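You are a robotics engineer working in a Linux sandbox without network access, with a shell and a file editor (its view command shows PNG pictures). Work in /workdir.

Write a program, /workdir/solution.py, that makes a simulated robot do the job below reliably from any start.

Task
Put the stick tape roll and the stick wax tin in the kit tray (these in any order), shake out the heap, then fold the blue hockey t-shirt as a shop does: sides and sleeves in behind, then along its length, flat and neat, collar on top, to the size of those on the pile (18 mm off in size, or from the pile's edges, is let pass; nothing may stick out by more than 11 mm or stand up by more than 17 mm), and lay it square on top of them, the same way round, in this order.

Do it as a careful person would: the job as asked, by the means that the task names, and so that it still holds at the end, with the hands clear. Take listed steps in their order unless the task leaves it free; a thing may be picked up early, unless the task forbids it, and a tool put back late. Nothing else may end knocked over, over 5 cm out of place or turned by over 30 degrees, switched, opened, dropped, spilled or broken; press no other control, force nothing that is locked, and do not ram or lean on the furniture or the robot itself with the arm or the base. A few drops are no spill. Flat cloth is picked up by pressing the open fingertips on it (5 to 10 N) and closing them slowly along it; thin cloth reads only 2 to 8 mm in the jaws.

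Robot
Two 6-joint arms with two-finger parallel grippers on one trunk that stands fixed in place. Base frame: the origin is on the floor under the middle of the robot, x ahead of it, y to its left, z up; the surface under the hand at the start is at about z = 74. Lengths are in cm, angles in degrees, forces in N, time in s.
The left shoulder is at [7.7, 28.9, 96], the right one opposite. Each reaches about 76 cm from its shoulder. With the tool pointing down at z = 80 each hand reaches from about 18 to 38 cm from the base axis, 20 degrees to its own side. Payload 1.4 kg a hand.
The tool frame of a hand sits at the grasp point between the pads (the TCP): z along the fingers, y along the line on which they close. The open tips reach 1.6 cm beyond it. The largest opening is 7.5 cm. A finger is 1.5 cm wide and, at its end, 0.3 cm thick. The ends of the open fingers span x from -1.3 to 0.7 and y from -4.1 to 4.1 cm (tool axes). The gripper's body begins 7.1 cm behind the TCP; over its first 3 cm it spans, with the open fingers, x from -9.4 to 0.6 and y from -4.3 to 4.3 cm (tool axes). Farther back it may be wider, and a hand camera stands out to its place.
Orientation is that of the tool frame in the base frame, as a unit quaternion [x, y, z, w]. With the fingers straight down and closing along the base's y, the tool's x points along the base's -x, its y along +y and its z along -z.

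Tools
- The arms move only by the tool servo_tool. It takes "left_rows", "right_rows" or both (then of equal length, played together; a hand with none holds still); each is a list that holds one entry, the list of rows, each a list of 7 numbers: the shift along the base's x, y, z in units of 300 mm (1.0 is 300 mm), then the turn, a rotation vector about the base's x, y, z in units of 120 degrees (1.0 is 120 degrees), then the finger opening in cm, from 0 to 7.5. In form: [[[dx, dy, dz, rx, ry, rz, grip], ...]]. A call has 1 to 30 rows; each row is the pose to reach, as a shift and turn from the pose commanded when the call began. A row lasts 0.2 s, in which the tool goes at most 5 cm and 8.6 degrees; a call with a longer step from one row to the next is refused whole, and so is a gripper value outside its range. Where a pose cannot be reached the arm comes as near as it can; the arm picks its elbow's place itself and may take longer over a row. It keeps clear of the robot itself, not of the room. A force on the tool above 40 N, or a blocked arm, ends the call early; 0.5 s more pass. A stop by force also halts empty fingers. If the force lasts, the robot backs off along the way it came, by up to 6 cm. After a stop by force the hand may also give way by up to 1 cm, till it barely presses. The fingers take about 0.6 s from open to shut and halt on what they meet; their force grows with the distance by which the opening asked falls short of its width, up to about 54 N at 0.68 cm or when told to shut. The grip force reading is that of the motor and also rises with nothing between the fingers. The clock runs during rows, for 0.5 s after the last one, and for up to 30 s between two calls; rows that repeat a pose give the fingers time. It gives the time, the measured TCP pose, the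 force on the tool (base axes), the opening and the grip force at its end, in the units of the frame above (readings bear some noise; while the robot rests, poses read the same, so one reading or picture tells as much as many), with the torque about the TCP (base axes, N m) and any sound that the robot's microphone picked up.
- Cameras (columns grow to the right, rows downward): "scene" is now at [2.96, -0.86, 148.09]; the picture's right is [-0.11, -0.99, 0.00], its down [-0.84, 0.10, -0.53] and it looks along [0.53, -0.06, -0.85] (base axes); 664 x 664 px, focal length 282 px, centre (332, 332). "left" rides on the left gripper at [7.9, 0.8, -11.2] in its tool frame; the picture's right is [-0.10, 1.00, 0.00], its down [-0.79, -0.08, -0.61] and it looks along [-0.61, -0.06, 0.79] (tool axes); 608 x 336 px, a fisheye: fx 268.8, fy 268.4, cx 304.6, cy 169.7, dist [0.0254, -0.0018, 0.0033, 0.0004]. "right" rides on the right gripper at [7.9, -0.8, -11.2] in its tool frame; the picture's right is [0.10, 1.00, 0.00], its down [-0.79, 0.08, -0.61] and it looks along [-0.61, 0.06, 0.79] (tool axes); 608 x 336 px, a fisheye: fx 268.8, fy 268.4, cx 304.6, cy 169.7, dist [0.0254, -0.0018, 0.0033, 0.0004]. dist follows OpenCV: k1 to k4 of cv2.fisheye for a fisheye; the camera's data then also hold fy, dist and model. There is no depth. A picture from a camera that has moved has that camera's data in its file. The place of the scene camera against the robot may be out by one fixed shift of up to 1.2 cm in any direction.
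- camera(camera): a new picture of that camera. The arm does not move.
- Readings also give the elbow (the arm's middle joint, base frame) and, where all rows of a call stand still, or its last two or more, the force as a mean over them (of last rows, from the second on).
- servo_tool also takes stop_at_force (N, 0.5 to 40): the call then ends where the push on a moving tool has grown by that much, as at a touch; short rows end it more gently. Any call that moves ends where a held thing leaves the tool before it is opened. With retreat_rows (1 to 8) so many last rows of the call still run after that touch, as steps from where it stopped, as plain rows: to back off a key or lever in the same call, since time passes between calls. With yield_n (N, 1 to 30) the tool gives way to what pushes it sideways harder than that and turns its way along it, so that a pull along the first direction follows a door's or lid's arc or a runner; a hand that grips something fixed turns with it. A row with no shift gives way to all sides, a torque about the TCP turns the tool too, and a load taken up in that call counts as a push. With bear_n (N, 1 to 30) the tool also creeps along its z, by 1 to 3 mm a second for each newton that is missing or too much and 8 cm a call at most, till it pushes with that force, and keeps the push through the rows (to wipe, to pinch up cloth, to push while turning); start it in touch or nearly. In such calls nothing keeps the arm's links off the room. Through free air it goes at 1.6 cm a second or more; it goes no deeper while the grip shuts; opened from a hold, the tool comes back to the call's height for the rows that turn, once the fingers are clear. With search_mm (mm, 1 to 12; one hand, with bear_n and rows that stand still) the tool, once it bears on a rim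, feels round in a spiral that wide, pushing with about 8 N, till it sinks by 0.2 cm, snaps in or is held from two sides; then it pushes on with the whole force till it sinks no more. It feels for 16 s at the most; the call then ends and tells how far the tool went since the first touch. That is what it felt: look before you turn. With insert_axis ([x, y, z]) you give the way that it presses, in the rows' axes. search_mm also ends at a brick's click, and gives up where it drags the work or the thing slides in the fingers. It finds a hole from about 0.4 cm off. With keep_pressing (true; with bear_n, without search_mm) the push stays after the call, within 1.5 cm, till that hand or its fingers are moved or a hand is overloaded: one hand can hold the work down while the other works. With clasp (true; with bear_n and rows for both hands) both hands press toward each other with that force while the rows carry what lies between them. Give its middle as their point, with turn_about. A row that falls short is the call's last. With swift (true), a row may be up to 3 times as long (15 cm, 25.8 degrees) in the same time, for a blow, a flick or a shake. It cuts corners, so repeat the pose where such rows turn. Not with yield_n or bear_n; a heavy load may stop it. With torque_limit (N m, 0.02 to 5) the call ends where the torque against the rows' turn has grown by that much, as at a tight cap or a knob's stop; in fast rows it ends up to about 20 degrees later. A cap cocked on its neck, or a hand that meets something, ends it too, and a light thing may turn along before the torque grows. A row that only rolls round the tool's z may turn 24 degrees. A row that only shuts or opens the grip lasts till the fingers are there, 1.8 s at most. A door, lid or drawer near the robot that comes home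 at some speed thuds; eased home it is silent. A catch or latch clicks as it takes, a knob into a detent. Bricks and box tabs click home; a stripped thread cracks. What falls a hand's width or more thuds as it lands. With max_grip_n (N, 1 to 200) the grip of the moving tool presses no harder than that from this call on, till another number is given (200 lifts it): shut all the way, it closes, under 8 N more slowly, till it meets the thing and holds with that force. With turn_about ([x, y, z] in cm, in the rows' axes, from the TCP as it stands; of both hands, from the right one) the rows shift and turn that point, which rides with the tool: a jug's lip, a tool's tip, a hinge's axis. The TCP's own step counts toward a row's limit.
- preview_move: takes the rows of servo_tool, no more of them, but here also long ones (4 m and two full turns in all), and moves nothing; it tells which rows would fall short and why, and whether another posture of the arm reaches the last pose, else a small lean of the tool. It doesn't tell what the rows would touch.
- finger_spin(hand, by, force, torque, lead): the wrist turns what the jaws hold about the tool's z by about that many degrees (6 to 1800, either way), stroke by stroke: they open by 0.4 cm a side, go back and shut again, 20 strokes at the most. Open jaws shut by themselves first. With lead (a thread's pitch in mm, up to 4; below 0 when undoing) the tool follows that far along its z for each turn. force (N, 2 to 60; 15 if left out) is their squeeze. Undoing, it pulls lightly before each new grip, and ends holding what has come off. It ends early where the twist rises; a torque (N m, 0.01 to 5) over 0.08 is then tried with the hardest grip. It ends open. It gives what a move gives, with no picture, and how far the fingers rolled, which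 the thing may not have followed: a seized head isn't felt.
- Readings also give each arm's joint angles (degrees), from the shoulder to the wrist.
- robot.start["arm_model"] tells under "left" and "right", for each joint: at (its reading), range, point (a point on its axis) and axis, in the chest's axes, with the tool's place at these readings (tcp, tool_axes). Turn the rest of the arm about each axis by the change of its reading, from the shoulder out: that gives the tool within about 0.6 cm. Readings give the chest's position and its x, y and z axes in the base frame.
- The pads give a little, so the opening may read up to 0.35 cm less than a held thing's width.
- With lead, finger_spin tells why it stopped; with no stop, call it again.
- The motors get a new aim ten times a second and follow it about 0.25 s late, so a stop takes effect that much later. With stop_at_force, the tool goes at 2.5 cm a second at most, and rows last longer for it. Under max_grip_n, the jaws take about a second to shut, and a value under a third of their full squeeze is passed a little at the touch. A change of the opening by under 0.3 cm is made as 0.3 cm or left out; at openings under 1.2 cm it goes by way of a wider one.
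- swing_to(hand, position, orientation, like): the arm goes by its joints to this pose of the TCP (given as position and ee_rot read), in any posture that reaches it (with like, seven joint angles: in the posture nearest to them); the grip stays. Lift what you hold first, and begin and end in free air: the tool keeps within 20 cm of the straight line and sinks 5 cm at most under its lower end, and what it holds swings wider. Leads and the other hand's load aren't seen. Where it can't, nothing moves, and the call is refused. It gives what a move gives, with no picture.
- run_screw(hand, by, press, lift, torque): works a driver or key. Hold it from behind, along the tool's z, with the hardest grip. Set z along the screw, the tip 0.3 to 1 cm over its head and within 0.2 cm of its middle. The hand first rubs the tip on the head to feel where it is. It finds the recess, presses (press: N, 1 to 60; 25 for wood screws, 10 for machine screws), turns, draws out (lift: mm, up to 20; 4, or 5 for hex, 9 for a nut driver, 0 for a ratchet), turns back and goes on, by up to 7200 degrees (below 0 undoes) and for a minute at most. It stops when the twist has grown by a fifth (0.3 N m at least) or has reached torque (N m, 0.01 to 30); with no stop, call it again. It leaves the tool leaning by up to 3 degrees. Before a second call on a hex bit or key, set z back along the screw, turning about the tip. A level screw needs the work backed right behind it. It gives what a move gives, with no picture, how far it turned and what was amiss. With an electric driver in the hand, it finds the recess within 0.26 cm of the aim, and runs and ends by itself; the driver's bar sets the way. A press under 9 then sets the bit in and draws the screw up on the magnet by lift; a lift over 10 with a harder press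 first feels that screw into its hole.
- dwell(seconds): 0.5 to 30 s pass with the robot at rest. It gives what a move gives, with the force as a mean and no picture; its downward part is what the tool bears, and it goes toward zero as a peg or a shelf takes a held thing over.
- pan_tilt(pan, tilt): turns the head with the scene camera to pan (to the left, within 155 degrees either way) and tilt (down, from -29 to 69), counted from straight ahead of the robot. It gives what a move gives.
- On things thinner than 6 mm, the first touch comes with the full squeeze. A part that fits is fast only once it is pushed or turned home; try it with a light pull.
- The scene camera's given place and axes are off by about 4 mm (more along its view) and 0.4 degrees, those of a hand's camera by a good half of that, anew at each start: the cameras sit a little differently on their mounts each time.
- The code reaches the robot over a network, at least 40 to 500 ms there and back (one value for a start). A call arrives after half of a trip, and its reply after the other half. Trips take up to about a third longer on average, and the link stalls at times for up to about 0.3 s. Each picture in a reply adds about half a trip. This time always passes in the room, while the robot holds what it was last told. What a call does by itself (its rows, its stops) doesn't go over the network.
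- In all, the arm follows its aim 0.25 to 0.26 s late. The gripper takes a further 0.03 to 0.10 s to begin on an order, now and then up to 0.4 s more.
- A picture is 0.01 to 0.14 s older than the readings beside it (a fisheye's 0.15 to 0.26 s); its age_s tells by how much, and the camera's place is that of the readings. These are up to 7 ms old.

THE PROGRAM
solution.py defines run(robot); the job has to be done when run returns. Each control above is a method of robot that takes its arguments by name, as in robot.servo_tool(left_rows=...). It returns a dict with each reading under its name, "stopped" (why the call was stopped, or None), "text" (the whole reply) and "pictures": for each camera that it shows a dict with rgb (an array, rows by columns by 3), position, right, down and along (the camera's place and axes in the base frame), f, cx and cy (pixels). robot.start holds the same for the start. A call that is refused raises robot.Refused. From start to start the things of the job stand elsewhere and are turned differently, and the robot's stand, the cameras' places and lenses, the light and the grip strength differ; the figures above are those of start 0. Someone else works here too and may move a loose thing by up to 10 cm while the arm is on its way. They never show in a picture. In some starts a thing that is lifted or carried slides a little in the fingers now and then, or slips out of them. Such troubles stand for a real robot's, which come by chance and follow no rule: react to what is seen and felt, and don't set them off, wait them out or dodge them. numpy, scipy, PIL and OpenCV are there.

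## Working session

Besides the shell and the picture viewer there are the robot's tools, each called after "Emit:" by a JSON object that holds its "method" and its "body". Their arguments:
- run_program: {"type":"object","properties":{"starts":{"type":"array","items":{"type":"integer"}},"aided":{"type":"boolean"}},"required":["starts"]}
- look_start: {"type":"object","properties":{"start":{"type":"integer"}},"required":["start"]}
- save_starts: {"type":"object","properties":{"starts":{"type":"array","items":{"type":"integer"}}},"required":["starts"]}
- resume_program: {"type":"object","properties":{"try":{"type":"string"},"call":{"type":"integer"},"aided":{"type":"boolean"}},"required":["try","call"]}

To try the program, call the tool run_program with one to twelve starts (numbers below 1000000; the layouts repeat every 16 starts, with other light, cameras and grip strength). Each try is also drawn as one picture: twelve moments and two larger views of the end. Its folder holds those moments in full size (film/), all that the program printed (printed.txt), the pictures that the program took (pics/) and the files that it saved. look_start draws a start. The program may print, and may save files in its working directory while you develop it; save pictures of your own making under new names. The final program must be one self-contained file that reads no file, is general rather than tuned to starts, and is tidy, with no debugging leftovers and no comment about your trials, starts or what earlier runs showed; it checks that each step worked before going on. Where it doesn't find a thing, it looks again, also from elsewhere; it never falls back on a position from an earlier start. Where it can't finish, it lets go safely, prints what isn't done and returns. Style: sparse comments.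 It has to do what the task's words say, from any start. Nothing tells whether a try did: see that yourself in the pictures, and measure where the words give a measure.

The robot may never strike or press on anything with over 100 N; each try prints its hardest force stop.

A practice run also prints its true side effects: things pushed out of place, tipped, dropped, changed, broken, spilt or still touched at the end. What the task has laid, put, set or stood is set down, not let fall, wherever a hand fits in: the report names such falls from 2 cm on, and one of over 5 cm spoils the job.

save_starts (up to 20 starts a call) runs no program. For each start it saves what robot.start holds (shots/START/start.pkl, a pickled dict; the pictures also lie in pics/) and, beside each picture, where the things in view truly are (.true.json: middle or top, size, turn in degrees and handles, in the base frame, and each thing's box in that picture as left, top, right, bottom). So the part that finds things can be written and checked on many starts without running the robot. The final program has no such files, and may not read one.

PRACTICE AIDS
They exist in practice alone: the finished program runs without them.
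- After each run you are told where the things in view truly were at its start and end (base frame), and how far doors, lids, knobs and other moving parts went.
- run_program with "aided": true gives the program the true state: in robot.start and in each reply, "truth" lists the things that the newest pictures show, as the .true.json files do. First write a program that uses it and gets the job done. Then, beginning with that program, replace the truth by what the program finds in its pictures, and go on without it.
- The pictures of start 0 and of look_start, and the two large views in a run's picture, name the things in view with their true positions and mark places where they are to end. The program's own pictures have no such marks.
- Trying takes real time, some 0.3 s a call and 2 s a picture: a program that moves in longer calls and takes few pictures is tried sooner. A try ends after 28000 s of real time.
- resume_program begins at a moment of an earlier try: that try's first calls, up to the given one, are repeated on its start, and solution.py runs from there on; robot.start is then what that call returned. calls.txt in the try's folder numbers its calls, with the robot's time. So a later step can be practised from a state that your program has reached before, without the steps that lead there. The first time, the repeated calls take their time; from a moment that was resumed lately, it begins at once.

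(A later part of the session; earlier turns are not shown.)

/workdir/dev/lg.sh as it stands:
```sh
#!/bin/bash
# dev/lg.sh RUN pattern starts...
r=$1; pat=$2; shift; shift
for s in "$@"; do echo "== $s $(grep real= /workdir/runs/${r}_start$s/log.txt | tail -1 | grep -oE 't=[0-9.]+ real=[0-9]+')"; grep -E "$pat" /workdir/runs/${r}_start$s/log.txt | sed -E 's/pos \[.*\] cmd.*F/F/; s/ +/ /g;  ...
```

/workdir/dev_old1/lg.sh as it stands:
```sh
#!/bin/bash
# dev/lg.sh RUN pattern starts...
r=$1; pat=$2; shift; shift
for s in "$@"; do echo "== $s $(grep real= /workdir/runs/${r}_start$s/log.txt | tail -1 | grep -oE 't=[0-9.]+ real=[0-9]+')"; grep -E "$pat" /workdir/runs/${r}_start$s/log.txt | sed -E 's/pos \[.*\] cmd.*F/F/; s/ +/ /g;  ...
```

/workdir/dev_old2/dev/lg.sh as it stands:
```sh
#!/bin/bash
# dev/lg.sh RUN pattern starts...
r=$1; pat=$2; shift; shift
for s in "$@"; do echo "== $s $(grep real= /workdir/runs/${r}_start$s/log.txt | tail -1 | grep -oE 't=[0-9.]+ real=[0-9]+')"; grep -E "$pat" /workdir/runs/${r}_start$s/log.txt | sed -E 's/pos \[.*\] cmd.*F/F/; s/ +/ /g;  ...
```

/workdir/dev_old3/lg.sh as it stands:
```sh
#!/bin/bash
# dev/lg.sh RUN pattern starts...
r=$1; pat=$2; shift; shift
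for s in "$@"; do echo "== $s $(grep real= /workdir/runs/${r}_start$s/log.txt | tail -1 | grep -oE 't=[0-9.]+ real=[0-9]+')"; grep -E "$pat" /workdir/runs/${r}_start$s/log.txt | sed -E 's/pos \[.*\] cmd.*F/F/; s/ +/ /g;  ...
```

```bash
cd /workdir; W=190 dev/lg.sh 022 '!|Error|TROUBLE|MISS|MARK|DONE|File|tail|LAID|TAUT|apex|hems|swap|print pix|TRAY|HOME|PTS|FIT|TIME' 9 7
```

```text
== 9 t=460.4 real=4094
 PTS look t=51 hR(24.6,-33.9,74.2) hL(27.1,2.5,74.3) sL(66.3,9.0,74.3) sR(62.6,-45.7,74.3) nk(74.1,-19.0,74.2) top 74.7
FIT 0 [ 25.9 -15.1] -3.75 0.21
MARK shake_out 47
TRAY [59.9 26.4] -22.0 to [62. 35.5] 0.0 grip [52.4 22.7] -22.0 [56.5 29.3] 0.0 pitch 9 cost 13.97
 PTS look t=69 hR(24.6,-33.9,74.2) hL(27.1,2.5,74.3) sL(66.3,9.0,74.3) sR(62.6,-45.7,74.3) nk(74.1,-19.0,74.2) top 74.7
FIT 0 [ 25.9 -15.1] -3.75 0.21
MARK shake_out 63
 hems (0.06, array([ 25.9, -15. ]), -4, np.float64(36.4)) (1.2, array([73.2, -6.4]), -159, np.float64(35.5))
TAUT 33.76 False 0.2 0.17
 PTS taut t=102 hR(48.8,-15.6,129.7) hL(48.5,13.1,128.8) sL(50.2,13.4,95.1) sR(48.4,-16.8,91.5) nk(49.9,3.7,86.8) top 132.0
 print pixels 794
 PTS laid t=108 hR(25.6,-17.7,77.9) hL(25.4,14.6,78.5) sL(61.2,14.8,74.1) sR(60.1,-20.2,74.1) nk(71.6,0.6,74.2) top 79.1
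LAID [23.7 2.9] -12.0 misfit 0.55 print 0.0
TAUT 33.72 False 0.19 0.12
 PTS taut t=118 hR(49.2,-16.4,129.4) hL(49.2,13.4,129.1) sL(49.3,14.0,95.3) sR(48.1,-16.8,91.5) nk(50.4,3.6,86.9) top 132.3
 print pixels 1152
 PTS laid t=123 hR(26.0,-17.6,77.5) hL(25.5,15.2,78.2) sL(63.8,14.8,74.1) sR(62.8,-21.1,74.2) nk(68.0,1.1,74.4) top 78.8
LAID [23.8 -4.6] 14.75 misfit 0.59 print 0.0
TAUT 33.7 False 0.19 0.15
 PTS taut t=133 hR(48.7,-16.7,130.5) hL(48.6,13.1,129.0) sL(47.9,14.7,94.6) sR(48.6,-18.5,92.3) nk(49.3,2.0,86.7) top 132.3
 print pixels 1112
 PTS laid t=140 hR(26.2,-17.6,77.6) hL(25.6,15.1,78.0) sL(61.0,16.3,74.1) sR(63.0,-19.8,74.1) nk(72.1,1.2,74.2) top 79.0
LAID [24.7 3.9] -12.0 misfit 0.66 print 0.0
TAUT 33.94 False 0.19 0.15
 PTS taut t=150 hR(49.3,-16.8,130.2) hL(49.4,13.9,128.3) sL(48.5,15.1,94.4) sR(49.7,-18.4,91.9) nk(49.9,2.5,86.4) top 131.8
 print pixels 1099
 PTS laid t=156 hR(25.7,-17.6,77.8) hL(25.1,15.1,77.3) sL(59.8,16.6,74.1) sR(61.9,-19.6,74.1) nk(72.0,1.1,74.2) top 78.5
LAID [23.9 3.2] -10.0 misfit 0.61 print 0.0
TAUT 33.97 False 0.2 0.14
 PTS taut t=166 hR(48.5,-16.3,130.4) hL(49.4,13.2,129.0) sL(49.3,14.0,95.3) sR(49.1,-18.0,92.1) nk(49.9,3.2,86.6) top 132.5
 print pixels 1102
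 PTS laid t=172 hR(25.9,-17.6,77.7) hL(25.1,14.9,77.8) sL(63.3,14.6,74.1) sR(62.2,-20.5,74.1) nk(72.3,0.4,74.2) top 79.1
LAID [24.5 3.9] -12.0 misfit 0.57 print 0.0
 PTS look t=178 hR(25.2,-18.4,74.4) hL(25.1,16.1,74.2) sL(63.3,14.6,74.1) sR(62.2,-20.5,74.1) nk(72.3,0.4,74.2) top 76.5
FIT 0 [24.7 -0.5] 2.0 1.07
MARK shake_out 125
 hems (0.16, array([24.8, -0.7]), 1, np.float64(35.1)) (1.31, array([72. , -8.1]), -199, np.float64(32.8))
TAUT 33.04 False 0.27 0.2
 PTS taut t=209 hR(49.2,-17.6,129.7) hL(49.9,12.7,128.7) sL(49.5,14.2,95.7) sR(47.7,-17.3,96.5) nk(50.9,-3.1,89.0) top 133.3
 print pixels 822
 PTS laid t=216 hR(25.4,-17.7,77.1) hL(25.8,14.2,77.0) sL(62.9,15.1,74.1) sR(62.6,-19.1,74.1) nk(72.2,-0.5,74.2) top 78.9
LAID [24.3 -0.8] 2.0 misfit 0.61 print 0.0
TAUT 33.04 False 0.26 0.19
 PTS taut t=225 hR(48.9,-16.9,129.6) hL(49.6,12.3,128.9) sL(50.9,12.9,95.6) sR(48.5,-17.3,96.2) nk(50.8,-2.7,88.6) top 133.1
 print pixels 837
 PTS laid t=231 hR(25.8,-17.7,76.8) hL(26.9,14.3,76.8) sL(64.1,14.9,74.1) sR(65.1,-17.5,74.1) nk(73.0,-1.4,74.2) top 78.6
LAID [24.8 -4. ] 12.0 misfit 0.59 print 0.0
TAUT 33.38 False 0.22 0.19
 PTS taut t=240 hR(49.7,-17.5,129.4) hL(50.7,12.7,128.9) sL(52.1,13.2,95.0) sR(48.4,-17.3,94.6) nk(52.5,-2.3,88.0) top 132.9
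 print pixels 859
 PTS laid t=247 hR(26.3,-17.9,76.8) hL(26.7,14.6,76.9) sL(62.9,17.0,74.1) sR(64.2,-17.1,74.1) nk(72.2,-0.6,74.2) top 78.7
LAID [25.1 3.8] -11.0 misfit 0.62 print 0.0
TAUT 33.14 False 0.2 0.2
 PTS taut t=256 hR(49.8,-16.6,129.4) hL(50.0,11.9,128.6) sL(51.6,13.9,94.4) sR(48.9,-17.1,94.4) nk(51.8,-2.7,87.4) top 132.7
 print pixels 930
 PTS laid t=262 hR(26.0,-17.7,77.2) hL(25.6,14.4,77.6) sL(63.5,16.1,74.1) sR(62.9,-17.4,74.1) nk(72.4,-1.5,74.2) top 78.8
LAID [24.4 3.3] -11.0 misfit 0.5 print 0.0
 PTS look t=268 hR(25.2,-18.6,74.2) hL(25.6,15.2,74.9) sL(63.5,16.1,74.1) sR(62.9,-17.4,74.1) nk(72.4,-1.5,74.2) top 75.8
FIT 0 [24.8 0.2] -0.25 1.13
MARK shake_out 178
 hems (0.21, array([24.9, -0.7]), 0, np.float64(34.1)) (1.38, array([71.7, 6.2]), -168, np.float64(33.5))
TAUT 32.55 False 0.22 0.31
 PTS taut t=304 hR(49.0,-16.4,129.2) hL(49.3,12.6,129.1) sL(49.7,14.8,96.4) sR(49.2,-16.9,95.8) nk(52.0,-1.2,89.1) top 133.3
 print pixels 1093
 PTS laid t=311 hR(25.0,-17.9,77.5) hL(25.5,13.3,77.3) sL(63.7,14.2,74.1) sR(63.4,-18.7,74.1) nk(71.6,-2.5,74.2) top 79.2
LAID [23.6 2.1] -12.0 misfit 0.51 print 0.0
TAUT 32.65 False 0.22 0.29
 PTS taut t=320 hR(49.3,-16.5,128.6) hL(49.7,12.7,129.0) sL(51.0,13.6,95.0) sR(50.4,-17.6,94.9) nk(52.9,-1.7,88.1) top 132.7
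 print pixels 684
 PTS laid t=325 hR(25.3,-17.7,78.2) hL(25.9,13.6,76.9) sL(63.8,13.9,74.1) sR(63.7,-18.1,74.2) nk(72.1,-2.4,74.2) top 79.1
LAID [24.7 -0.8] -2.0 misfit 0.67 print 0.0
TAUT 32.72 False 0.22 0.29
 PTS taut t=335 hR(48.8,-16.6,129.2) hL(49.3,12.3,128.6) sL(48.6,14.5,94.6) sR(48.5,-16.5,93.0) nk(52.0,-0.1,87.0) top 132.2
 print pixels 964
 PTS laid t=342 hR(25.9,-17.9,77.9) hL(25.9,12.8,76.9) sL(61.5,13.0,74.1) sR(64.4,-17.9,74.1) nk(71.6,-1.3,74.6) top 79.0
LAID [24.7 -6.2] 15.0 misfit 0.63 print 0.0
TAUT 32.92 False 0.22 0.27
 PTS taut t=352 hR(49.2,-17.3,128.8) hL(49.4,12.7,128.4) sL(48.8,14.5,94.2) sR(49.6,-17.2,92.5) nk(52.8,-0.4,86.8) top 131.9
 print pixels 946
 PTS laid t=358 hR(25.7,-18.1,77.4) hL(25.5,13.1,76.9) sL(63.2,14.3,74.1) sR(63.1,-17.3,74.1) nk(71.8,-0.3,74.2) top 79.0
LAID [23.9 3.8] -12.75 misfit 0.56 print 0.0
 PTS look t=364 hR(25.2,-18.8,74.2) hL(25.4,14.0,74.2) sL(63.2,14.3,74.1) sR(63.1,-17.3,74.1) nk(71.8,-0.3,74.2) top 76.4
FIT 0 [24.9 -0.5] 0.5 1.3
MARK shake_out 231
 hems (0.19, array([25.3, -1.8]), 1, np.float64(33.4)) (1.42, array([71.3, -4.9]), -189, np.float64(34.9))
TAUT 32.87 False 0.32 0.26
 PTS taut t=406 hR(49.0,-16.3,129.1) hL(50.1,13.9,127.8) sL(50.8,17.4,97.5) sR(50.0,-14.9,93.8) nk(52.9,4.0,89.2) top 132.5
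 print pixels 1196
 PTS laid t=412 hR(25.5,-17.1,77.0) hL(25.5,13.8,75.5) sL(62.5,16.5,74.1) sR(61.9,-17.9,74.1) nk(70.8,1.6,74.2) top 79.1
LAID [23.1 2.9] -10.0 misfit 0.53 print 0.0
TAUT 33.05 False 0.32 0.24
 PTS taut t=422 hR(48.5,-15.9,129.8) hL(50.3,13.1,127.5) sL(50.9,16.5,97.0) sR(49.3,-15.8,94.4) nk(52.3,2.7,88.9) top 132.2
 print pixels 1175
 PTS laid t=427 hR(26.5,-17.1,77.2) hL(26.3,14.5,75.2) sL(61.9,16.1,74.1) sR(64.5,-16.6,74.1) nk(71.4,1.6,74.2) top 79.1
LAID [23.5 4.4] -14.0 misfit 0.61 print 0.0
TAUT 33.1 False 0.29 0.24
 PTS taut t=436 hR(49.0,-16.5,129.8) hL(50.2,12.3,127.9) sL(50.8,15.7,96.4) sR(49.9,-16.5,94.1) nk(52.7,1.9,88.7) top 132.0
 print pixels 1165
TIME UP
TRAY [62.1 35.7] 1.0 to [59.9 26.4] -22.0 grip [56.8 29.4] 1.0 [52.4 22.7] -22.0 pitch 9 cost 90.78
HOME True
== 7 t=451.1 real=4277
TROUBLE the wax tin is not where it was
 PTS look t=65 hR(24.7,-30.6,74.2) hL(26.5,5.8,74.2) sL(65.5,13.1,74.3) sR(62.8,-41.7,74.3) nk(73.9,-14.7,74.2) top 74.7
FIT 0 [ 26.8 -11.5] -2.5 0.21
MARK shake_out 58
TRAY [58.2 26.5] -30.0 to [62. 35.5] 0.0 grip [50.4 23.8] -30.0 [56.5 29.3] 0.0 pitch 6 cost 13.58
 PTS look t=85 hR(24.7,-30.6,74.2) hL(26.5,5.8,74.2) sL(65.5,13.1,74.3) sR(62.8,-41.7,74.3) nk(73.9,-14.7,74.2) top 74.7
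FIT 0 [ 26.8 -11.5] -2.5 0.21
MARK shake_out 74
 hems (0.08, array([ 26.8, -11.5]), -2, np.float64(36.2)) (1.22, array([74. , -2.1]), -159, np.float64(36.0))
TAUT 32.48 False 0.24 0.3
 PTS taut t=116 hR(48.9,-14.9,127.3) hL(50.5,11.3,126.6) sL(48.5,16.5,94.9) sR(48.7,-19.2,95.3) nk(50.7,-2.5,88.0) top 131.7
 print pixels 1132
 PTS laid t=122 hR(25.0,-16.3,77.9) hL(25.5,14.0,76.0) sL(60.5,16.5,74.1) sR(61.3,-19.6,74.1) nk(71.5,-1.6,74.2) top 78.8
LAID [24.5 2.6] -11.0 misfit 0.58 print 0.0
TAUT 32.55 False 0.21 0.27
 PTS taut t=133 hR(49.3,-15.1,127.0) hL(49.9,12.9,127.0) sL(48.8,15.6,94.2) sR(50.0,-17.9,95.0) nk(50.3,-2.5,87.5) top 131.4
 print pixels 1082
 PTS laid t=140 hR(25.4,-16.5,77.9) hL(25.9,14.5,75.8) sL(60.2,17.6,74.1) sR(60.3,-18.0,74.1) nk(71.5,-1.0,74.2) top 78.7
LAID [25. -5.1] 20.0 misfit 0.61 print 0.0
TAUT 32.69 False 0.18 0.24
 PTS taut t=150 hR(49.0,-14.9,127.5) hL(49.9,12.7,127.2) sL(47.3,15.8,94.0) sR(48.2,-17.9,94.7) nk(49.9,-2.6,87.0) top 131.3
 print pixels 1071
 PTS laid t=156 hR(25.4,-16.6,77.7) hL(26.0,13.9,75.7) sL(61.2,20.3,74.1) sR(63.8,-18.6,74.1) nk(71.5,-1.5,74.2) top 78.8
LAID [25. -3.8] 17.75 misfit 0.58 print 0.0
TAUT 32.91 False 0.15 0.24
 PTS taut t=166 hR(49.3,-15.3,127.6) hL(49.4,12.8,126.4) sL(45.9,12.3,92.5) sR(49.3,-19.3,94.4) nk(50.6,-3.8,86.3) top 131.1
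 print pixels 987
 PTS laid t=173 hR(25.3,-16.8,77.5) hL(25.8,13.7,75.8) sL(61.2,17.8,74.1) sR(62.1,-19.8,74.1) nk(71.9,-1.6,74.5) top 78.6
LAID [25.4 -5. ] 19.0 misfit 0.61 print 0.0
TAUT 32.99 False 0.18 0.21
 PTS taut t=183 hR(49.2,-16.0,127.8) hL(49.6,12.4,127.1) sL(48.2,13.7,91.0) sR(50.0,-18.7,93.6) nk(49.7,-5.3,85.4) top 131.5
 print pixels 909
 PTS laid t=190 hR(25.5,-17.1,77.3) hL(25.4,14.2,75.4) sL(61.3,18.9,74.1) sR(62.4,-18.2,74.1) nk(71.9,-1.2,74.2) top 78.4
LAID [24.8 1.8] -8.25 misfit 0.62 print 0.0
 PTS look t=196 hR(24.7,-18.0,74.9) hL(25.2,14.7,74.2) sL(61.3,18.9,74.1) sR(62.4,-18.2,74.1) nk(71.9,-1.2,74.2) top 76.7
FIT 0 [25.9 -0.5] 0.75 1.06
MARK shake_out 133
 hems (0.41, array([26.4, -1.3]), 2, np.float64(32.9)) (1.32, array([72., 9.]), -161, np.float64(32.9))
TAUT 31.99 False 0.18 0.33
 PTS taut t=229 hR(49.1,-16.5,127.4) hL(50.2,10.7,126.0) sL(47.3,12.3,94.2) sR(49.1,-18.7,95.5) nk(49.9,-2.2,87.9) top 131.8
 print pixels 724
 PTS laid t=236 hR(24.7,-17.6,78.4) hL(25.2,12.7,74.9) sL(61.2,16.1,74.1) sR(61.5,-19.2,74.1) nk(70.9,-1.7,74.2) top 79.2
LAID [24.1 -4.1] 11.5 misfit 0.67 print 0.0
TAUT 32.24 False 0.18 0.3
 PTS taut t=246 hR(49.3,-16.2,127.0) hL(50.5,11.5,125.6) sL(50.4,13.4,93.5) sR(51.0,-18.2,94.9) nk(52.8,-1.9,87.5) top 131.3
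 print pixels 766
 PTS laid t=254 hR(25.2,-17.8,78.2) hL(26.1,11.4,74.7) sL(62.9,14.3,74.1) sR(61.4,-18.9,74.1) nk(72.1,-1.6,74.2) top 79.1
LAID [26.1 6.1] -19.0 misfit 0.68 print 0.0
TAUT 32.05 False 0.18 0.3
 PTS taut t=264 hR(49.1,-16.4,127.4) hL(50.6,11.0,125.7) sL(49.4,11.9,93.4) sR(49.3,-18.9,95.5) nk(52.0,-2.9,87.6) top 131.8
 print pixels 739
 PTS laid t=269 hR(25.6,-17.3,78.1) hL(25.6,11.9,74.5) sL(65.0,14.7,74.1) sR(64.5,-16.9,74.1) nk(72.1,-0.6,74.2) top 79.0
LAID [25.9 -5.5] 20.75 misfit 0.71 print 0.0
TAUT 32.36 False 0.18 0.3
 PTS taut t=280 hR(49.4,-16.2,127.1) hL(51.2,11.1,125.9) sL(49.1,12.4,92.8) sR(50.2,-19.2,94.8) nk(52.6,-2.6,87.3) top 131.5
 print pixels 712
 PTS laid t=286 hR(25.1,-17.5,78.1) hL(25.2,12.3,74.4) sL(62.6,14.9,74.1) sR(63.4,-17.1,74.1) nk(70.9,-1.6,74.2) top 78.9
LAID [24.7 -3.8] 18.25 misfit 0.66 print 0.0
TAUT 32.49 False 0.18 0.3
 PTS taut t=297 hR(49.3,-15.9,127.1) hL(51.1,11.5,126.4) sL(49.2,13.0,93.4) sR(51.2,-17.9,94.6) nk(53.7,-1.7,87.5) top 131.4
 print pixels 796
 PTS laid t=304 hR(25.4,-17.5,78.0) hL(25.9,11.6,74.4) sL(62.9,14.1,74.1) sR(62.0,-18.4,74.1) nk(71.2,-2.3,74.2) top 78.8
LAID [25. -5.2] 19.0 misfit 0.66 print 0.0
 PTS look t=310 hR(25.1,-18.4,74.6) hL(25.8,11.3,74.2) sL(62.9,14.1,74.1) sR(62.0,-18.4,74.1) nk(71.2,-2.3,74.2) top 76.5
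FIT 0 [26.5 -1. ] -0.25 1.68
MARK shake_out 194
 hems
 PTS streak t=332 hR(39.1,17.8,74.4) hL(33.7,30.6,86.5) sL(39.8,5.2,75.5) sR(37.8,-11.6,74.2) nk(38.9,7.4,74.1) top 90.3
 tail right [ 38. -10.2] [ 38. -10.2 45.2 -8. 27.5 6. ]
 PTS streak t=359 hR(35.8,-2.9,74.2) hL(30.3,13.3,74.2) sL(40.4,4.2,74.1) sR(33.8,-28.7,97.7) nk(36.0,-20.2,74.2) top 98.2
 tail left [30.2 16. ] [ 30.2 16. 51. 2.8 55.8 -38.5]
TAUT 57.57 False 0.39 0.27
 PTS taut t=384 hR(47.8,2.9,99.4) hL(50.6,22.6,117.6) sL(48.2,10.5,90.5) sR(47.9,-28.1,118.1) nk(50.9,-14.8,100.0) top 121.1
 PTS across t=390 hR(42.1,3.0,74.2) hL(26.2,23.9,77.1) sL(56.9,10.7,74.4) sR(24.8,-29.2,79.4) nk(46.6,-14.9,74.2) top 79.8
 hems (1.29, array([54.5, -4.2]), -194, np.float64(33.8)) (1.29, array([54.5, -4.2]), -194, np.float64(33.6))
 apex [57.5 12.5] left
 ! stopped in row 9 (right hand): the force on the tool changed by as much as was asked; the commanded pose now lies on the row's line, as far along as the tool got []
TAUT 50.58 True 0.27 0.27
TIME UP
TRAY [62.2 35.8] 1.0 to [58.2 26.5] -30.0 grip [56.8 29.5] 1.0 [50.4 23.8] -30.0 pitch 6 cost 34.91
HOME True
```

```bash
cd /workdir; W=190 dev/lg.sh 022 '!|Error|TROUBLE|MISS|MARK|DONE|File|tail|LAID|TAUT|apex|hems|swap|print pix|TRAY|HOME|PTS|FIT|TIME' 0 5 8 10
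```

```text
== 0 t=476.9 real=4229
TRAY [61.3 3.2] 13.5 to [62. 35.5] 0.0 grip [54.5 7.9] 13.5 [56.5 41.7] 0.0 pitch 15 cost 26.56
 PTS look t=100 hR(42.8,-23.3,74.1) hL(45.5,-16.2,74.1) sL(55.3,-11.0,74.1) sR(50.6,-23.6,74.1) nk(56.7,-14.8,74.3) top 83.4
FIT 0 [40.9 7. ] -76.5 10.31
MARK shake_out 66
 hems
 PTS streak t=136 hR(43.4,2.4,74.2) hL(49.6,-3.8,74.8) sL(40.9,-33.3,87.3) sR(48.0,-21.3,74.5) nk(40.6,-33.3,86.5) top 91.1
 tail left [45. 1.8] [45. 1.8 32. 0.2 50.5 -4.8]
 PTS streak t=172 hR(38.2,28.3,97.0) hL(38.2,31.2,91.8) sL(49.0,0.2,75.1) sR(44.5,9.6,74.1) nk(36.6,-4.1,74.4) top 98.2
 tail right [42.5 -7.5] [42.5 -7.5 47.5 -5.8 35.5 -3. ]
 ! stopped in row 8 (right hand): the force on the tool changed by as much as was asked; the commanded pose now lies on the row's line, as far along as the tool got []
TAUT 44.59 True 0.25 0.34
 PTS taut t=208 hR(48.8,18.6,116.5) hL(52.4,20.2,112.1) sL(57.2,-15.9,102.4) sR(55.1,-7.8,93.3) nk(51.6,-23.9,116.0) top 121.5
 PTS streak t=224 hR(40.6,4.3,74.2) hL(50.4,1.7,74.7) sL(41.5,-35.2,76.2) sR(42.0,-13.9,74.1) nk(40.3,-29.6,92.1) top 97.5
 tail left [42.2 3.5] [42.2 3.5 52. 0.8 36. 1.5]
 ! stopped in row 9 (left hand): the force on the tool changed by as much as was asked; the commanded pose now lies on the row's line, as far along as the tool got []
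TAUT 46.36 True 0.21 0.33
 PTS taut t=253 hR(53.9,17.3,103.8) hL(55.1,13.8,102.8) sL(58.5,-19.0,100.9) sR(54.7,-9.8,91.3) nk(51.0,-23.4,115.2) top 120.4
 PTS streak t=269 hR(37.2,24.2,81.7) hL(39.8,24.0,79.5) sL(45.6,-4.5,74.5) sR(42.9,2.0,74.1) nk(41.9,-7.4,75.5) top 97.3
 tail right [ 42.2 -13.5] [ 42.2 -13.5 51. -9.5 36.2 -6.2]
 ! stopped in row 9 (right hand): the force on the tool changed by as much as was asked; the commanded pose now lies on the row's line, as far along as the tool got []
TAUT 48.91 True 0.19 0.35
 PTS taut t=309 hR(52.4,14.5,104.8) hL(54.4,12.1,103.7) sL(52.6,-21.2,114.9) sR(54.5,-9.9,93.1) nk(49.2,-22.9,114.9) top 121.7
 PTS streak t=326 hR(41.4,2.7,74.4) hL(49.3,0.6,74.5) sL(42.8,-26.4,89.0) sR(47.6,-15.6,74.1) nk(38.6,-27.5,91.1) top 98.3
 tail left [35.8 5.2] [35.8 5.2 41.5 4.2 34.2 2.5]
 ! stopped in row 9 (right hand): the force on the tool changed by as much as was asked; the commanded pose now lies on the row's line, as far along as the tool got []
TAUT 47.93 True 0.3 0.3
 PTS taut t=360 hR(50.6,17.9,108.8) hL(54.8,14.7,105.4) sL(55.9,-18.8,103.9) sR(55.4,-6.3,94.1) nk(49.8,-21.9,112.9) top 121.2
 PTS across t=366 hR(36.0,18.4,74.2) hL(44.1,15.2,74.3) sL(46.1,-18.7,75.5) sR(53.4,-5.3,75.0) nk(32.2,-22.4,74.2) top 80.5
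 hems (0.8, array([50.9, -9.2]), -197, np.float64(38.3))
 apex [56.2 7. ] left
 ! stopped in row 7 (right hand): the force on the tool changed by as much as was asked; the commanded pose now lies on the row's line, as far along as the tool got []
TAUT 43.91 True 0.2 0.28
 PTS taut t=393 hR(49.7,14.2,96.1) hL(49.4,17.4,106.4) sL(54.8,-11.1,108.5) sR(61.9,-15.5,89.2) nk(49.9,-21.7,112.5) top 120.3
 PTS streak t=409 hR(37.7,20.8,76.1) hL(38.1,25.9,87.0) sL(32.9,3.0,74.4) sR(43.9,-9.0,74.4) nk(34.8,2.0,74.2) top 97.0
 tail right [ 35.5 -10.2] [ 35.5 -10.2 46.2 -9.5 52.5 3.5]
 ! stopped in row 10 (right hand): the force on the tool changed by as much as was asked; the commanded pose now lies on the row's line, as far along as the tool got []
TAUT 50.15 True 0.19 0.22
TIME UP
TRAY [63.1 35.5] 4.5 to [61.3 3.2] 13.5 grip [57.1 41.2] 4.5 [54.5 7.9] 13.5 pitch 12 cost 23.72
HOME True
== 5 t=440.6 real=4409
TRAY [70.2 4.1] -30.0 to [66. 35.5] 0.0 grip [62.4 1.5] -30.0 [60.5 29.3] 0.0 pitch 36 cost 39.78
 ! stopped in row 4 (left hand): the force on the tool changed by as much as was asked; the commanded pose now lies on the row's line, as far along as the tool got []
 PTS look t=98 hR(38.2,-23.5,74.2) hL(44.6,-28.8,74.5) sL(44.1,-34.5,74.1) sR(40.8,-16.8,74.1) nk(55.5,-29.0,74.9) top 82.8
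FIT 0 [ 41.3 -51.1] 78.0 10.18
MARK shake_out 69
 hems
 PTS streak t=134 hR(40.2,-8.4,77.9) hL(41.6,-7.9,74.1) sL(44.4,3.5,74.2) sR(41.3,-32.7,88.7) nk(54.0,-21.5,74.2) top 91.5
 tail left [45. 4.5] [ 45. 4.5 37. -0.8 57. -16.5]
 PTS streak t=167 hR(40.6,-14.1,74.2) hL(36.8,1.5,76.2) sL(38.0,28.7,96.2) sR(47.8,-2.7,74.1) nk(43.6,15.9,75.9) top 97.7
 tail right [ 42.2 -13.8] [ 42.2 -13.8 53.5 -4.2 61.2 42.2]
TAUT 57.75 False 0.25 0.27
 PTS taut t=192 hR(48.3,-27.5,118.1) hL(47.2,-6.5,100.1) sL(48.7,24.0,116.0) sR(53.6,-15.3,91.0) nk(52.3,11.7,99.1) top 122.1
 PTS across t=198 hR(29.2,-28.3,77.8) hL(45.0,-6.5,74.2) sL(28.2,25.0,77.7) sR(60.0,-13.8,75.1) nk(50.4,12.7,74.2) top 79.2
 hems (1.23, array([57.7, 3.6]), -165, np.float64(33.9)) (1.24, array([57.7, 3.5]), -165, np.float64(33.5))
 apex [ 61.2 -13.2] right
 ! stopped in row 10 (left hand): the force on the tool changed by as much as was asked; the commanded pose now lies on the row's line, as far along as the tool got []
TAUT 51.97 True 0.25 0.27
 PTS taut t=224 hR(44.6,-17.7,83.3) hL(47.3,14.4,85.1) sL(48.7,22.8,115.6) sR(51.7,-25.8,119.8) nk(53.3,-1.2,109.7) top 119.8
 PTS across t=229 hR(61.4,-19.8,74.2) hL(60.4,13.1,74.2) sL(28.8,23.7,77.4) sR(33.2,-26.3,76.7) nk(37.4,-1.4,74.6) top 79.2
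 hems (0.84, array([48.7, 15.4]), -95, np.float64(32.7)) (0.87, array([ 47.7, -18.8]), -271, np.float64(34.3))
 apex [ 62.8 -12. ] right
 ! stopped in row 9 (right hand): the force on the tool changed by as much as was asked; the commanded pose now lies on the row's line, as far along as the tool got []
TAUT 54.01 True 0.25 0.48
 PTS taut t=264 hR(54.4,-29.5,115.4) hL(52.8,-8.3,101.2) sL(48.9,23.9,115.6) sR(50.1,-8.5,85.2) nk(44.5,7.9,106.6) top 120.6
 PTS across t=270 hR(32.0,-32.2,76.5) hL(43.8,-8.3,76.5) sL(29.0,24.3,77.7) sR(58.3,-8.3,74.6) nk(36.5,8.3,74.1) top 79.5
 hems (1.12, array([49. , 5.5]), -138, np.float64(33.1))
 apex [59.2 -8. ] right
 ! stopped in row 10 (left hand): the force on the tool changed by as much as was asked; the commanded pose now lies on the row's line, as far along as the tool got []
TAUT 51.23 True 0.24 0.27
 PTS taut t=295 hR(44.5,-17.2,83.7) hL(47.8,15.5,90.1) sL(49.3,22.4,115.7) sR(50.9,-25.2,120.7) nk(50.4,-0.2,110.0) top 121.1
 PTS across t=301 hR(60.6,-17.8,74.2) hL(54.1,15.6,75.4) sL(29.0,22.8,77.3) sR(33.4,-25.7,77.7) nk(35.4,-0.1,74.6) top 79.9
 hems (0.29, array([58.7, 0.5]), -171, np.float64(33.3))
TAUT 33.54 False 0.21 0.19
 PTS taut t=334 hR(51.5,-16.7,131.7) hL(51.2,12.1,128.5) sL(52.1,12.0,89.1) sR(49.0,-20.0,92.6) nk(47.3,-5.5,83.4) top 133.2
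 print pixels 624
 PTS laid t=341 hR(32.2,-17.2,75.9) hL(30.9,14.1,77.2) sL(64.3,12.4,76.0) sR(59.6,-24.4,74.8) nk(70.5,-3.7,74.2) top 79.0
LAID [23.5 -0.3] 0.0 misfit 0.56 print 0.0
TAUT 33.29 False 0.21 0.2
 PTS taut t=352 hR(51.6,-16.1,131.9) hL(51.8,12.2,128.4) sL(51.3,11.7,88.9) sR(42.9,-20.6,93.3) nk(47.2,-6.0,83.3) top 133.3
 print pixels 664
 PTS laid t=360 hR(32.3,-17.1,75.8) hL(31.2,14.7,77.1) sL(65.0,12.1,75.9) sR(57.8,-19.8,74.1) nk(68.8,-4.7,74.4) top 78.9
LAID [23.5 -0.4] 0.0 misfit 0.56 print 0.0
 PTS look t=366 hR(32.3,-17.8,74.8) hL(30.1,14.1,75.5) sL(65.0,12.1,75.9) sR(57.8,-19.8,74.1) nk(68.8,-4.7,74.4) top 76.9
FIT 0 [23.5 -2.5] 0.0 1.67
MARK shake_out 190
 hems (0.22, array([29. , -1.4]), -2, np.float64(34.4)) (0.88, array([48.9, 15.2]), -89, np.float64(37.4))
TAUT 32.91 False 0.19 0.29
TIME UP
TRAY [66.2 34.7] 0.5 to [70.2 4.1] -30.0 grip [60.8 28.5] 0.5 [62.4 1.5] -30.0 pitch 36 cost 40.11
HOME True
== 8 t=441.4 real=4304
 PTS look t=62 hR(47.3,-24.1,74.1) hL(45.8,-16.8,74.1) sL(51.1,-7.0,74.1) sR(54.0,-20.2,74.1) nk(54.4,-9.5,74.3) top 83.4
FIT 0 [ 22.1 -16. ] 0.0 9.74
MARK shake_out 47
TRAY [62.4 13.5] -39.5 to [62. 35.5] 0.0 grip [54.2 12.3] -39.5 [56.5 29.3] 0.0 pitch 12 cost 19.97
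 PTS look t=85 hR(47.3,-24.1,74.1) hL(45.8,-16.8,74.1) sL(51.1,-7.0,74.1) sR(54.0,-20.2,74.1) nk(54.4,-9.5,74.3) top 83.4
FIT 0 [ 22.3 -16.9] 1.0 9.86
MARK shake_out 63
 hems
 PTS streak t=118 hR(42.4,3.7,74.2) hL(39.1,-0.7,76.5) sL(40.8,-33.9,88.7) sR(46.8,-23.3,75.1) nk(40.7,-34.8,86.8) top 91.2
 tail left [41.8 4.2] [41.8 4.2 31.8 1. 46. -3.2]
 PTS streak t=160 hR(35.8,28.0,97.9) hL(31.8,9.7,74.2) sL(43.8,-13.9,74.1) sR(42.0,5.7,74.1) nk(35.4,-1.3,74.6) top 98.6
 tail right [ 45. -12.8] [ 45. -12.8 33.2 -12. 44.8 -3.2]
TAUT 58.32 False 0.27 0.31
 PTS taut t=187 hR(47.0,24.4,117.8) hL(46.7,1.9,98.0) sL(52.0,-28.3,119.3) sR(45.9,10.4,87.4) nk(47.9,-15.9,95.5) top 120.7
 PTS across t=192 hR(26.5,24.8,79.2) hL(41.6,0.1,74.2) sL(31.7,-29.4,77.7) sR(55.7,8.0,74.7) nk(44.7,-17.9,74.2) top 79.9
 hems (1.16, array([49.2, -8.9]), -208, np.float64(34.8)) (1.18, array([50. , -8.1]), -203, np.float64(35.2))
 apex [55.5 10. ] left
 ! stopped in row 10 (right hand): the force on the tool changed by as much as was asked; the commanded pose now lies on the row's line, as far along as the tool got []
TAUT 53.06 True 0.41 0.31
 PTS taut t=226 hR(46.8,14.2,81.0) hL(44.9,-19.3,83.0) sL(51.7,-27.4,118.6) sR(50.9,22.7,119.4) nk(51.1,-3.2,109.5) top 120.0
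 PTS across t=232 hR(60.7,11.6,74.4) hL(55.5,-22.1,74.6) sL(31.1,-27.6,76.9) sR(30.8,23.2,77.9) nk(31.8,-3.5,74.6) top 79.6
 hems (0.25, array([57.6, -4.8]), -188, np.float64(33.4)) (0.64, array([ 40.2, -20.4]), 87, np.float64(32.6))
TAUT 32.65 False 0.2 0.2
 PTS taut t=263 hR(51.1,13.4,130.2) hL(51.5,-14.0,128.6) sL(51.0,-18.4,88.4) sR(50.8,18.0,89.8) nk(46.9,-0.4,82.7) top 130.5
 print pixels 0
 PTS swap t=276 hR(59.2,3.0,74.3) hL(33.1,1.1,76.0) sL(26.2,-23.3,69.6) sR(57.6,-27.9,74.7) nk(45.2,-11.1,74.2) top 79.0
 swap {'right': array([58.3, 3. ]), 'left': array([32.4, 3.2])} [ 57.5 6.2 49.2 -22. 56.5 -26.8 23.8 -21. 27.8 -25. ]
TAUT 31.51 False 0.17 0.31
 PTS taut t=325 hR(52.9,-17.1,128.0) hL(48.5,11.7,129.6) sL(48.4,15.6,92.6) sR(48.8,-20.8,91.6) nk(48.7,-4.8,85.0) top 132.4
 print pixels 1057
 PTS laid t=331 hR(31.1,-18.5,75.7) hL(28.7,12.4,79.5) sL(58.1,13.6,74.2) sR(57.3,-24.4,74.2) nk(66.2,-3.8,74.9) top 80.0
LAID [22. -1.2] 0.0 misfit 1.22 print 0.0
TAUT 31.73 False 0.17 0.31
 PTS taut t=343 hR(53.5,-17.3,129.0) hL(48.2,11.9,130.1) sL(45.5,14.8,93.1) sR(48.8,-21.4,92.8) nk(48.9,-4.7,85.8) top 133.0
 print pixels 1101
 PTS laid t=350 hR(30.8,-18.6,75.3) hL(29.0,12.6,78.8) sL(59.7,14.3,74.6) sR(56.3,-25.7,74.3) nk(68.1,-5.5,74.4) top 79.4
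LAID [22.1 -6.2] 0.25 misfit 0.96 print 0.0
TAUT 31.71 False 0.17 0.31
 PTS taut t=361 hR(52.5,-17.4,128.4) hL(48.2,12.1,130.0) sL(48.5,15.0,92.8) sR(47.2,-20.9,92.3) nk(48.9,-4.6,85.2) top 132.9
 print pixels 1126
 PTS laid t=367 hR(31.0,-19.0,75.7) hL(28.8,12.6,79.0) sL(61.5,14.0,74.8) sR(59.5,-27.5,74.5) nk(56.4,-5.7,74.2) top 79.7
LAID [22.2 -0.2] 1.0 misfit 2.09 print 0.0
TROUBLE the t-shirt does not lie open
 PTS look t=374 hR(27.7,-21.1,71.1) hL(31.5,9.3,75.8) sL(61.2,14.3,74.8) sR(59.5,-27.5,74.5) nk(56.4,-5.7,74.2) top 78.3
FIT 0 [22. -5.1] 0.0 2.98
MARK shake_out 201
 hems (0.63, array([25.5, -2.7]), -6, np.float64(33.5)) (0.78, array([61.8, -3.7]), -178, np.float64(39.6))
TAUT 33.42 False 0.24 0.2
TIME UP
TRAY [62.2 34.9] -2.0 to [62.4 13.5] -39.5 grip [56.5 28.8] -2.0 [54.2 12.3] -39.5 pitch 12 cost 65.45
HOME True
== 10 t=422.3 real=4233
 PTS look t=68 hR(49.8,-18.4,74.2) hL(41.5,-17.7,74.5) sL(38.6,-12.7,74.1) sR(51.4,-25.4,74.1) nk(32.4,-23.6,74.9) top 82.8
FIT 0 [ 17.5 -22.3] 0.0 10.07
MARK shake_out 52
TRAY [50. 2.] -5.0 to [62. 35.5] 0.0 grip [43.9 -3.7] -5.0 [56.5 29.3] 0.0 pitch 9 cost 16.99
 PTS look t=93 hR(49.8,-18.4,74.2) hL(41.5,-17.7,74.5) sL(38.6,-12.7,74.1) sR(51.4,-25.4,74.1) nk(32.4,-23.6,74.9) top 82.8
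FIT 0 [ 17.5 -22.3] 0.0 10.07
MARK shake_out 68
 hems
 PTS streak t=116 hR(43.4,-2.2,75.2) hL(32.7,-8.2,74.2) sL(46.1,-25.9,75.5) sR(34.3,-16.5,78.2) nk(34.9,-32.5,88.7) top 92.0
 tail left [43.5 -2.8] [43.5 -2.8 31. -4.2 29.2 -8.5]
 PTS streak t=153 hR(34.5,28.7,98.2) hL(38.9,6.8,79.3) sL(30.4,-6.7,74.1) sR(46.7,6.8,74.2) nk(42.2,-2.8,74.2) top 98.2
 tail right [45.8 -9.8] [45.8 -9.8 29.5 -6.5 31.2 2.5]
 ! stopped in row 10 (left hand): the force on the tool changed by as much as was asked; the commanded pose now lies on the row's line, as far along as the tool got []
TAUT 53.45 True 0.28 0.47
 PTS taut t=183 hR(47.1,22.7,119.3) hL(52.0,4.4,94.8) sL(51.1,-29.0,105.6) sR(53.0,-2.1,94.9) nk(49.7,-25.0,111.9) top 121.4
 PTS across t=189 hR(25.3,23.5,79.1) hL(45.5,2.4,74.2) sL(31.6,-30.0,74.2) sR(45.8,-3.9,74.1) nk(27.2,-25.4,74.6) top 79.7
 hems (0.91, array([ 39.4, -13.4]), -214, np.float64(33.3)) (0.91, array([ 38.9, -13.9]), -214, np.float64(35.7))
 apex [45.8 -3. ] right
 ! stopped in row 9 (right hand): the force on the tool changed by as much as was asked; the commanded pose now lies on the row's line, as far along as the tool got []
TAUT 40.29 True 0.25 0.28
 PTS taut t=213 hR(47.1,16.4,119.1) hL(44.8,15.9,89.8) sL(46.8,-2.5,74.1) sR(51.0,-20.1,118.7) nk(45.4,-17.5,90.8) top 121.1
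 PTS streak t=228 hR(38.1,-6.9,76.6) hL(33.1,13.7,74.4) sL(41.1,2.8,74.1) sR(37.5,-28.5,95.1) nk(30.8,-10.7,78.2) top 97.0
 tail left [33.5 13.8] [ 33.5 13.8 46. 3. 44.5 -10.5]
TAUT 59.41 False 0.19 0.28
 PTS taut t=253 hR(45.9,2.4,98.2) hL(48.9,24.8,118.2) sL(44.5,12.2,89.1) sR(51.2,-29.2,118.7) nk(49.2,-14.4,94.9) top 121.4
 PTS across t=258 hR(39.9,0.3,74.2) hL(25.5,25.3,77.1) sL(56.5,8.6,74.7) sR(28.4,-30.0,76.8) nk(46.2,-17.1,74.3) top 79.5
 hems (1.21, array([52.4, -7.9]), -197, np.float64(34.2)) (1.21, array([52.4, -7.9]), -197, np.float64(34.4))
 apex [56.2 9. ] left
 ! stopped in row 9 (left hand): the force on the tool changed by as much as was asked; the commanded pose now lies on the row's line, as far along as the tool got []
TAUT 53.32 True 0.22 0.28
 PTS taut t=284 hR(43.5,-16.2,84.1) hL(43.8,16.9,84.3) sL(51.9,22.8,121.7) sR(51.3,-26.3,119.5) nk(51.0,-1.3,108.5) top 122.0
 PTS across t=289 hR(54.7,-18.3,74.2) hL(56.6,15.5,74.9) sL(29.8,22.8,77.3) sR(28.4,-27.0,76.8) nk(32.8,-2.1,74.6) top 79.0
 hems (0.33, array([55.6, -1.9]), -184, np.float64(33.2))
TAUT 31.93 False 0.25 0.28
 PTS taut t=320 hR(51.2,-16.1,130.4) hL(51.5,12.4,131.6) sL(45.9,16.7,93.7) sR(50.7,-19.7,89.4) nk(46.5,2.3,84.4) top 133.4
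 print pixels 791
 PTS laid t=326 hR(28.6,-16.9,76.9) hL(28.6,13.4,76.4) sL(54.1,24.5,74.6) sR(62.2,-21.0,75.5) nk(67.5,1.7,74.2) top 78.9
LAID [18.7 -2.7] 3.75 misfit 0.4 print 0.0
 PTS look t=338 hR(28.1,-18.4,75.5) hL(28.9,13.9,74.7) sL(54.1,24.5,74.6) sR(62.2,-20.9,75.5) nk(67.5,1.7,74.2) top 77.3
FIT 0 [19.1 -2.8] 5.0 1.22
MARK shake_out 180
 hems (0.43, array([24.2, -2.1]), 2, np.float64(35.9)) (1.49, array([ 43.2, -19. ]), 84, np.float64(36.0))
TAUT 33.83 False 0.25 0.28
TIME UP
TRAY [62.2 37.6] 3.5 to [50. 2.] -5.0 grip [57.1 31.1] 3.5 [43.9 -3.7] -5.0 pitch 9 cost 114.44
HOME True
```

```bash
cd /workdir; cat dev/show.py; cat dev/util.py; ls runs/022_start9/pics | grep scene | tr '\n' ' '
```

```text
import sys
exec(open('/workdir/dev/all.py').read())
from util import *
import os
cols=int(sys.argv[1]); ims=[];labs=[]
box=eval(os.environ.get('BOX','(15,85,-65,15)')); res=float(os.environ.get('RES',0.25)); skip=int(os.environ.get('SKIP',1)); only=os.environ.get('ONLY','')
w=int((box[3]-box[2])/res)
for d in sys.argv[2:]:
    fs=[f for f in sorted(glob.glob(d+'/pics/*.png')) if '/000_' not in f and only in f.split('/')[-1]][skip:] if os.path.isdir(d) else [d]
    if 'PICK' in os.environ: fs=[fs[i] for i in eval(os.environ['PICK']) if -len(fs)<=i<len(fs)]
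    for f in fs:
        p=load(f)
        if 'scene' in f and 'RAW' in os.environ:
            x0,y0,x1,y1=eval(os.environ['RAW']); im=cv2.resize(p['rgb'][y0:y1,x0:x1],(w,w*(y1-y0)//(x1-x0)),interpolation=cv2.INTER_CUBIC)
        else:
            im=plan_view(p,z=float(os.environ.get('Z',74.3)),box=box,res=res) if 'scene' in f else cv2.resize(p['rgb'],(w,w*336//608),interpolation=cv2.INTER_AREA)
        ims.append(im); labs.append(f.split('start')[-1].split('/')[0]+' '+f.split('/')[-1][:-4])
    while os.path.isdir(d) and len(ims)%cols and 'FLOW' not in os.environ: ims.append(np.zeros((2,2,3),np.uint8)); labs.append('')
sheet(ims,cols,'/workdir/v/a.png',labs)
import json, glob, sys, numpy as np, cv2
from PIL import Image
def load(path):
    d=json.load(open(path.replace('.png','.json')))
    d={k:(np.array(v) if isinstance(v,list) else v) for k,v in d.items()}
    d['rgb']=np.array(Image.open(path).convert('RGB'))
    return d
def sheet(ims, cols, path, labels=None, scale=1):
    h=max(i.shape[0] for i in ims); w=max(i.shape[1] for i in ims)
    rows=(len(ims)+cols-1)//cols
    W=np.zeros((rows*h,cols*w,3),np.uint8)
    for k,i in enumerate(ims):
        i=np.ascontiguousarray(i).copy()
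        if i.ndim==2: i=np.dstack([i]*3)
        if labels: cv2.putText(i,str(labels[k]),(4,16),0,0.55,(255,0,255),2)
        W[k//cols*h:k//cols*h+i.shape[0],k%cols*w:k%cols*w+i.shape[1]]=i
    if scale!=1: W=cv2.resize(W,None,fx=scale,fy=scale,interpolation=cv2.INTER_AREA if scale<1 else cv2.INTER_CUBIC)
    Image.fromarray(W).save(path)
000_scene.json 000_scene.png 003_scene.json 003_scene.png 005_scene.json 005_scene.png 006_scene.json 006_scene.png 007_scene.json 007_scene.png 008_scene.json 008_scene.png 009_scene.json 009_scene.png 021_scene.json 021_scene.png 028_scene.json 028_scene.png 029_scene.json 029_scene.png 030_scene.json 030_scene.png 031_scene.json 031_scene.png 043_scene.json 043_scene.png 050_scene.json 050_scene.png 051_scene.json 051_scene.png 052_scene.json 052_scene.png 053_scene.json 053_scene.png 054_scene.json 054_scene.png 055_scene.json 055_scene.png 070_scene.json 070_scene.png 071_scene.json 071_scene.png 097_scene.json 097_scene.png 098_scene.json 098_scene.png 101_scene.json 101_scene.png 107_scene.json 107_scene.png 108_scene.json 108_scene.png 111_scene.json 111_scene.png 117_scene.json 117_scene.png 118_scene.json 118_scene.png 121_scene.json 121_scene.png 127_scene.json 127_scene.png 128_scene.json 128_scene.png 130_scene.json 130_scene.png 136_scene.json 136_scene.png 137_scene.json 137_scene.png 139_scene.json 139_scene.png 143_scene.json 143_scene.png 165_scene.json 165_scene.png 166_scene.json 166_scene.png 168_scene.json 168_scene.png 173_scene.json 173_scene.png 174_scene.json 174_scene.png 177_scene.json 177_scene.png 182_scene.json 182_scene.png 183_scene.json 183_scene.png 186_scene.json 186_scene.png 191_scene.json 191_scene.png 192_scene.json 192_scene.png 194_scene.json 194_scene.png 198_scene.json 198_scene.png 220_scene.json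 220_scene.png 221_scene.json 221_scene.png 223_scene.json 223_scene.png 228_scene.json 228_scene.png 229_scene.json 229_scene.png 232_scene.json 232_scene.png 237_scene.json 237_scene.png 238_scene.json 238_scene.png 241_scene.json 241_scene.png 246_scene.json 246_scene.png 247_scene.json 247_scene.png 249_scene.json 249_scene.png 253_scene.json 253_scene.png 281_scene.json 281_scene.png 282_scene.json 282_scene.png 284_scene.json 284_scene.png 289_scene.json 289_scene.png 290_scene.json 290_scene.png 293_scene.json 293_scene.png 298_scene.json 298_scene.png 299_scene.json 299_scene.png 306_scene.json 306_scene.png 307_scene.json 307_scene.png 320_scene.json 320_scene.png 
```

```bash
cd /workdir; P=runs/022_start9/pics; RAW="(170,130,500,460)" RES=0.16 BOX="(15,85,-40,35)" python3 dev/show.py 4 $P/097_scene.png $P/101_scene.png $P/111_scene.png $P/121_scene.png $P/143_scene.png $P/165_scene.png $P/168_scene.png $P/198_scene.png
```

```text
(no output)
```

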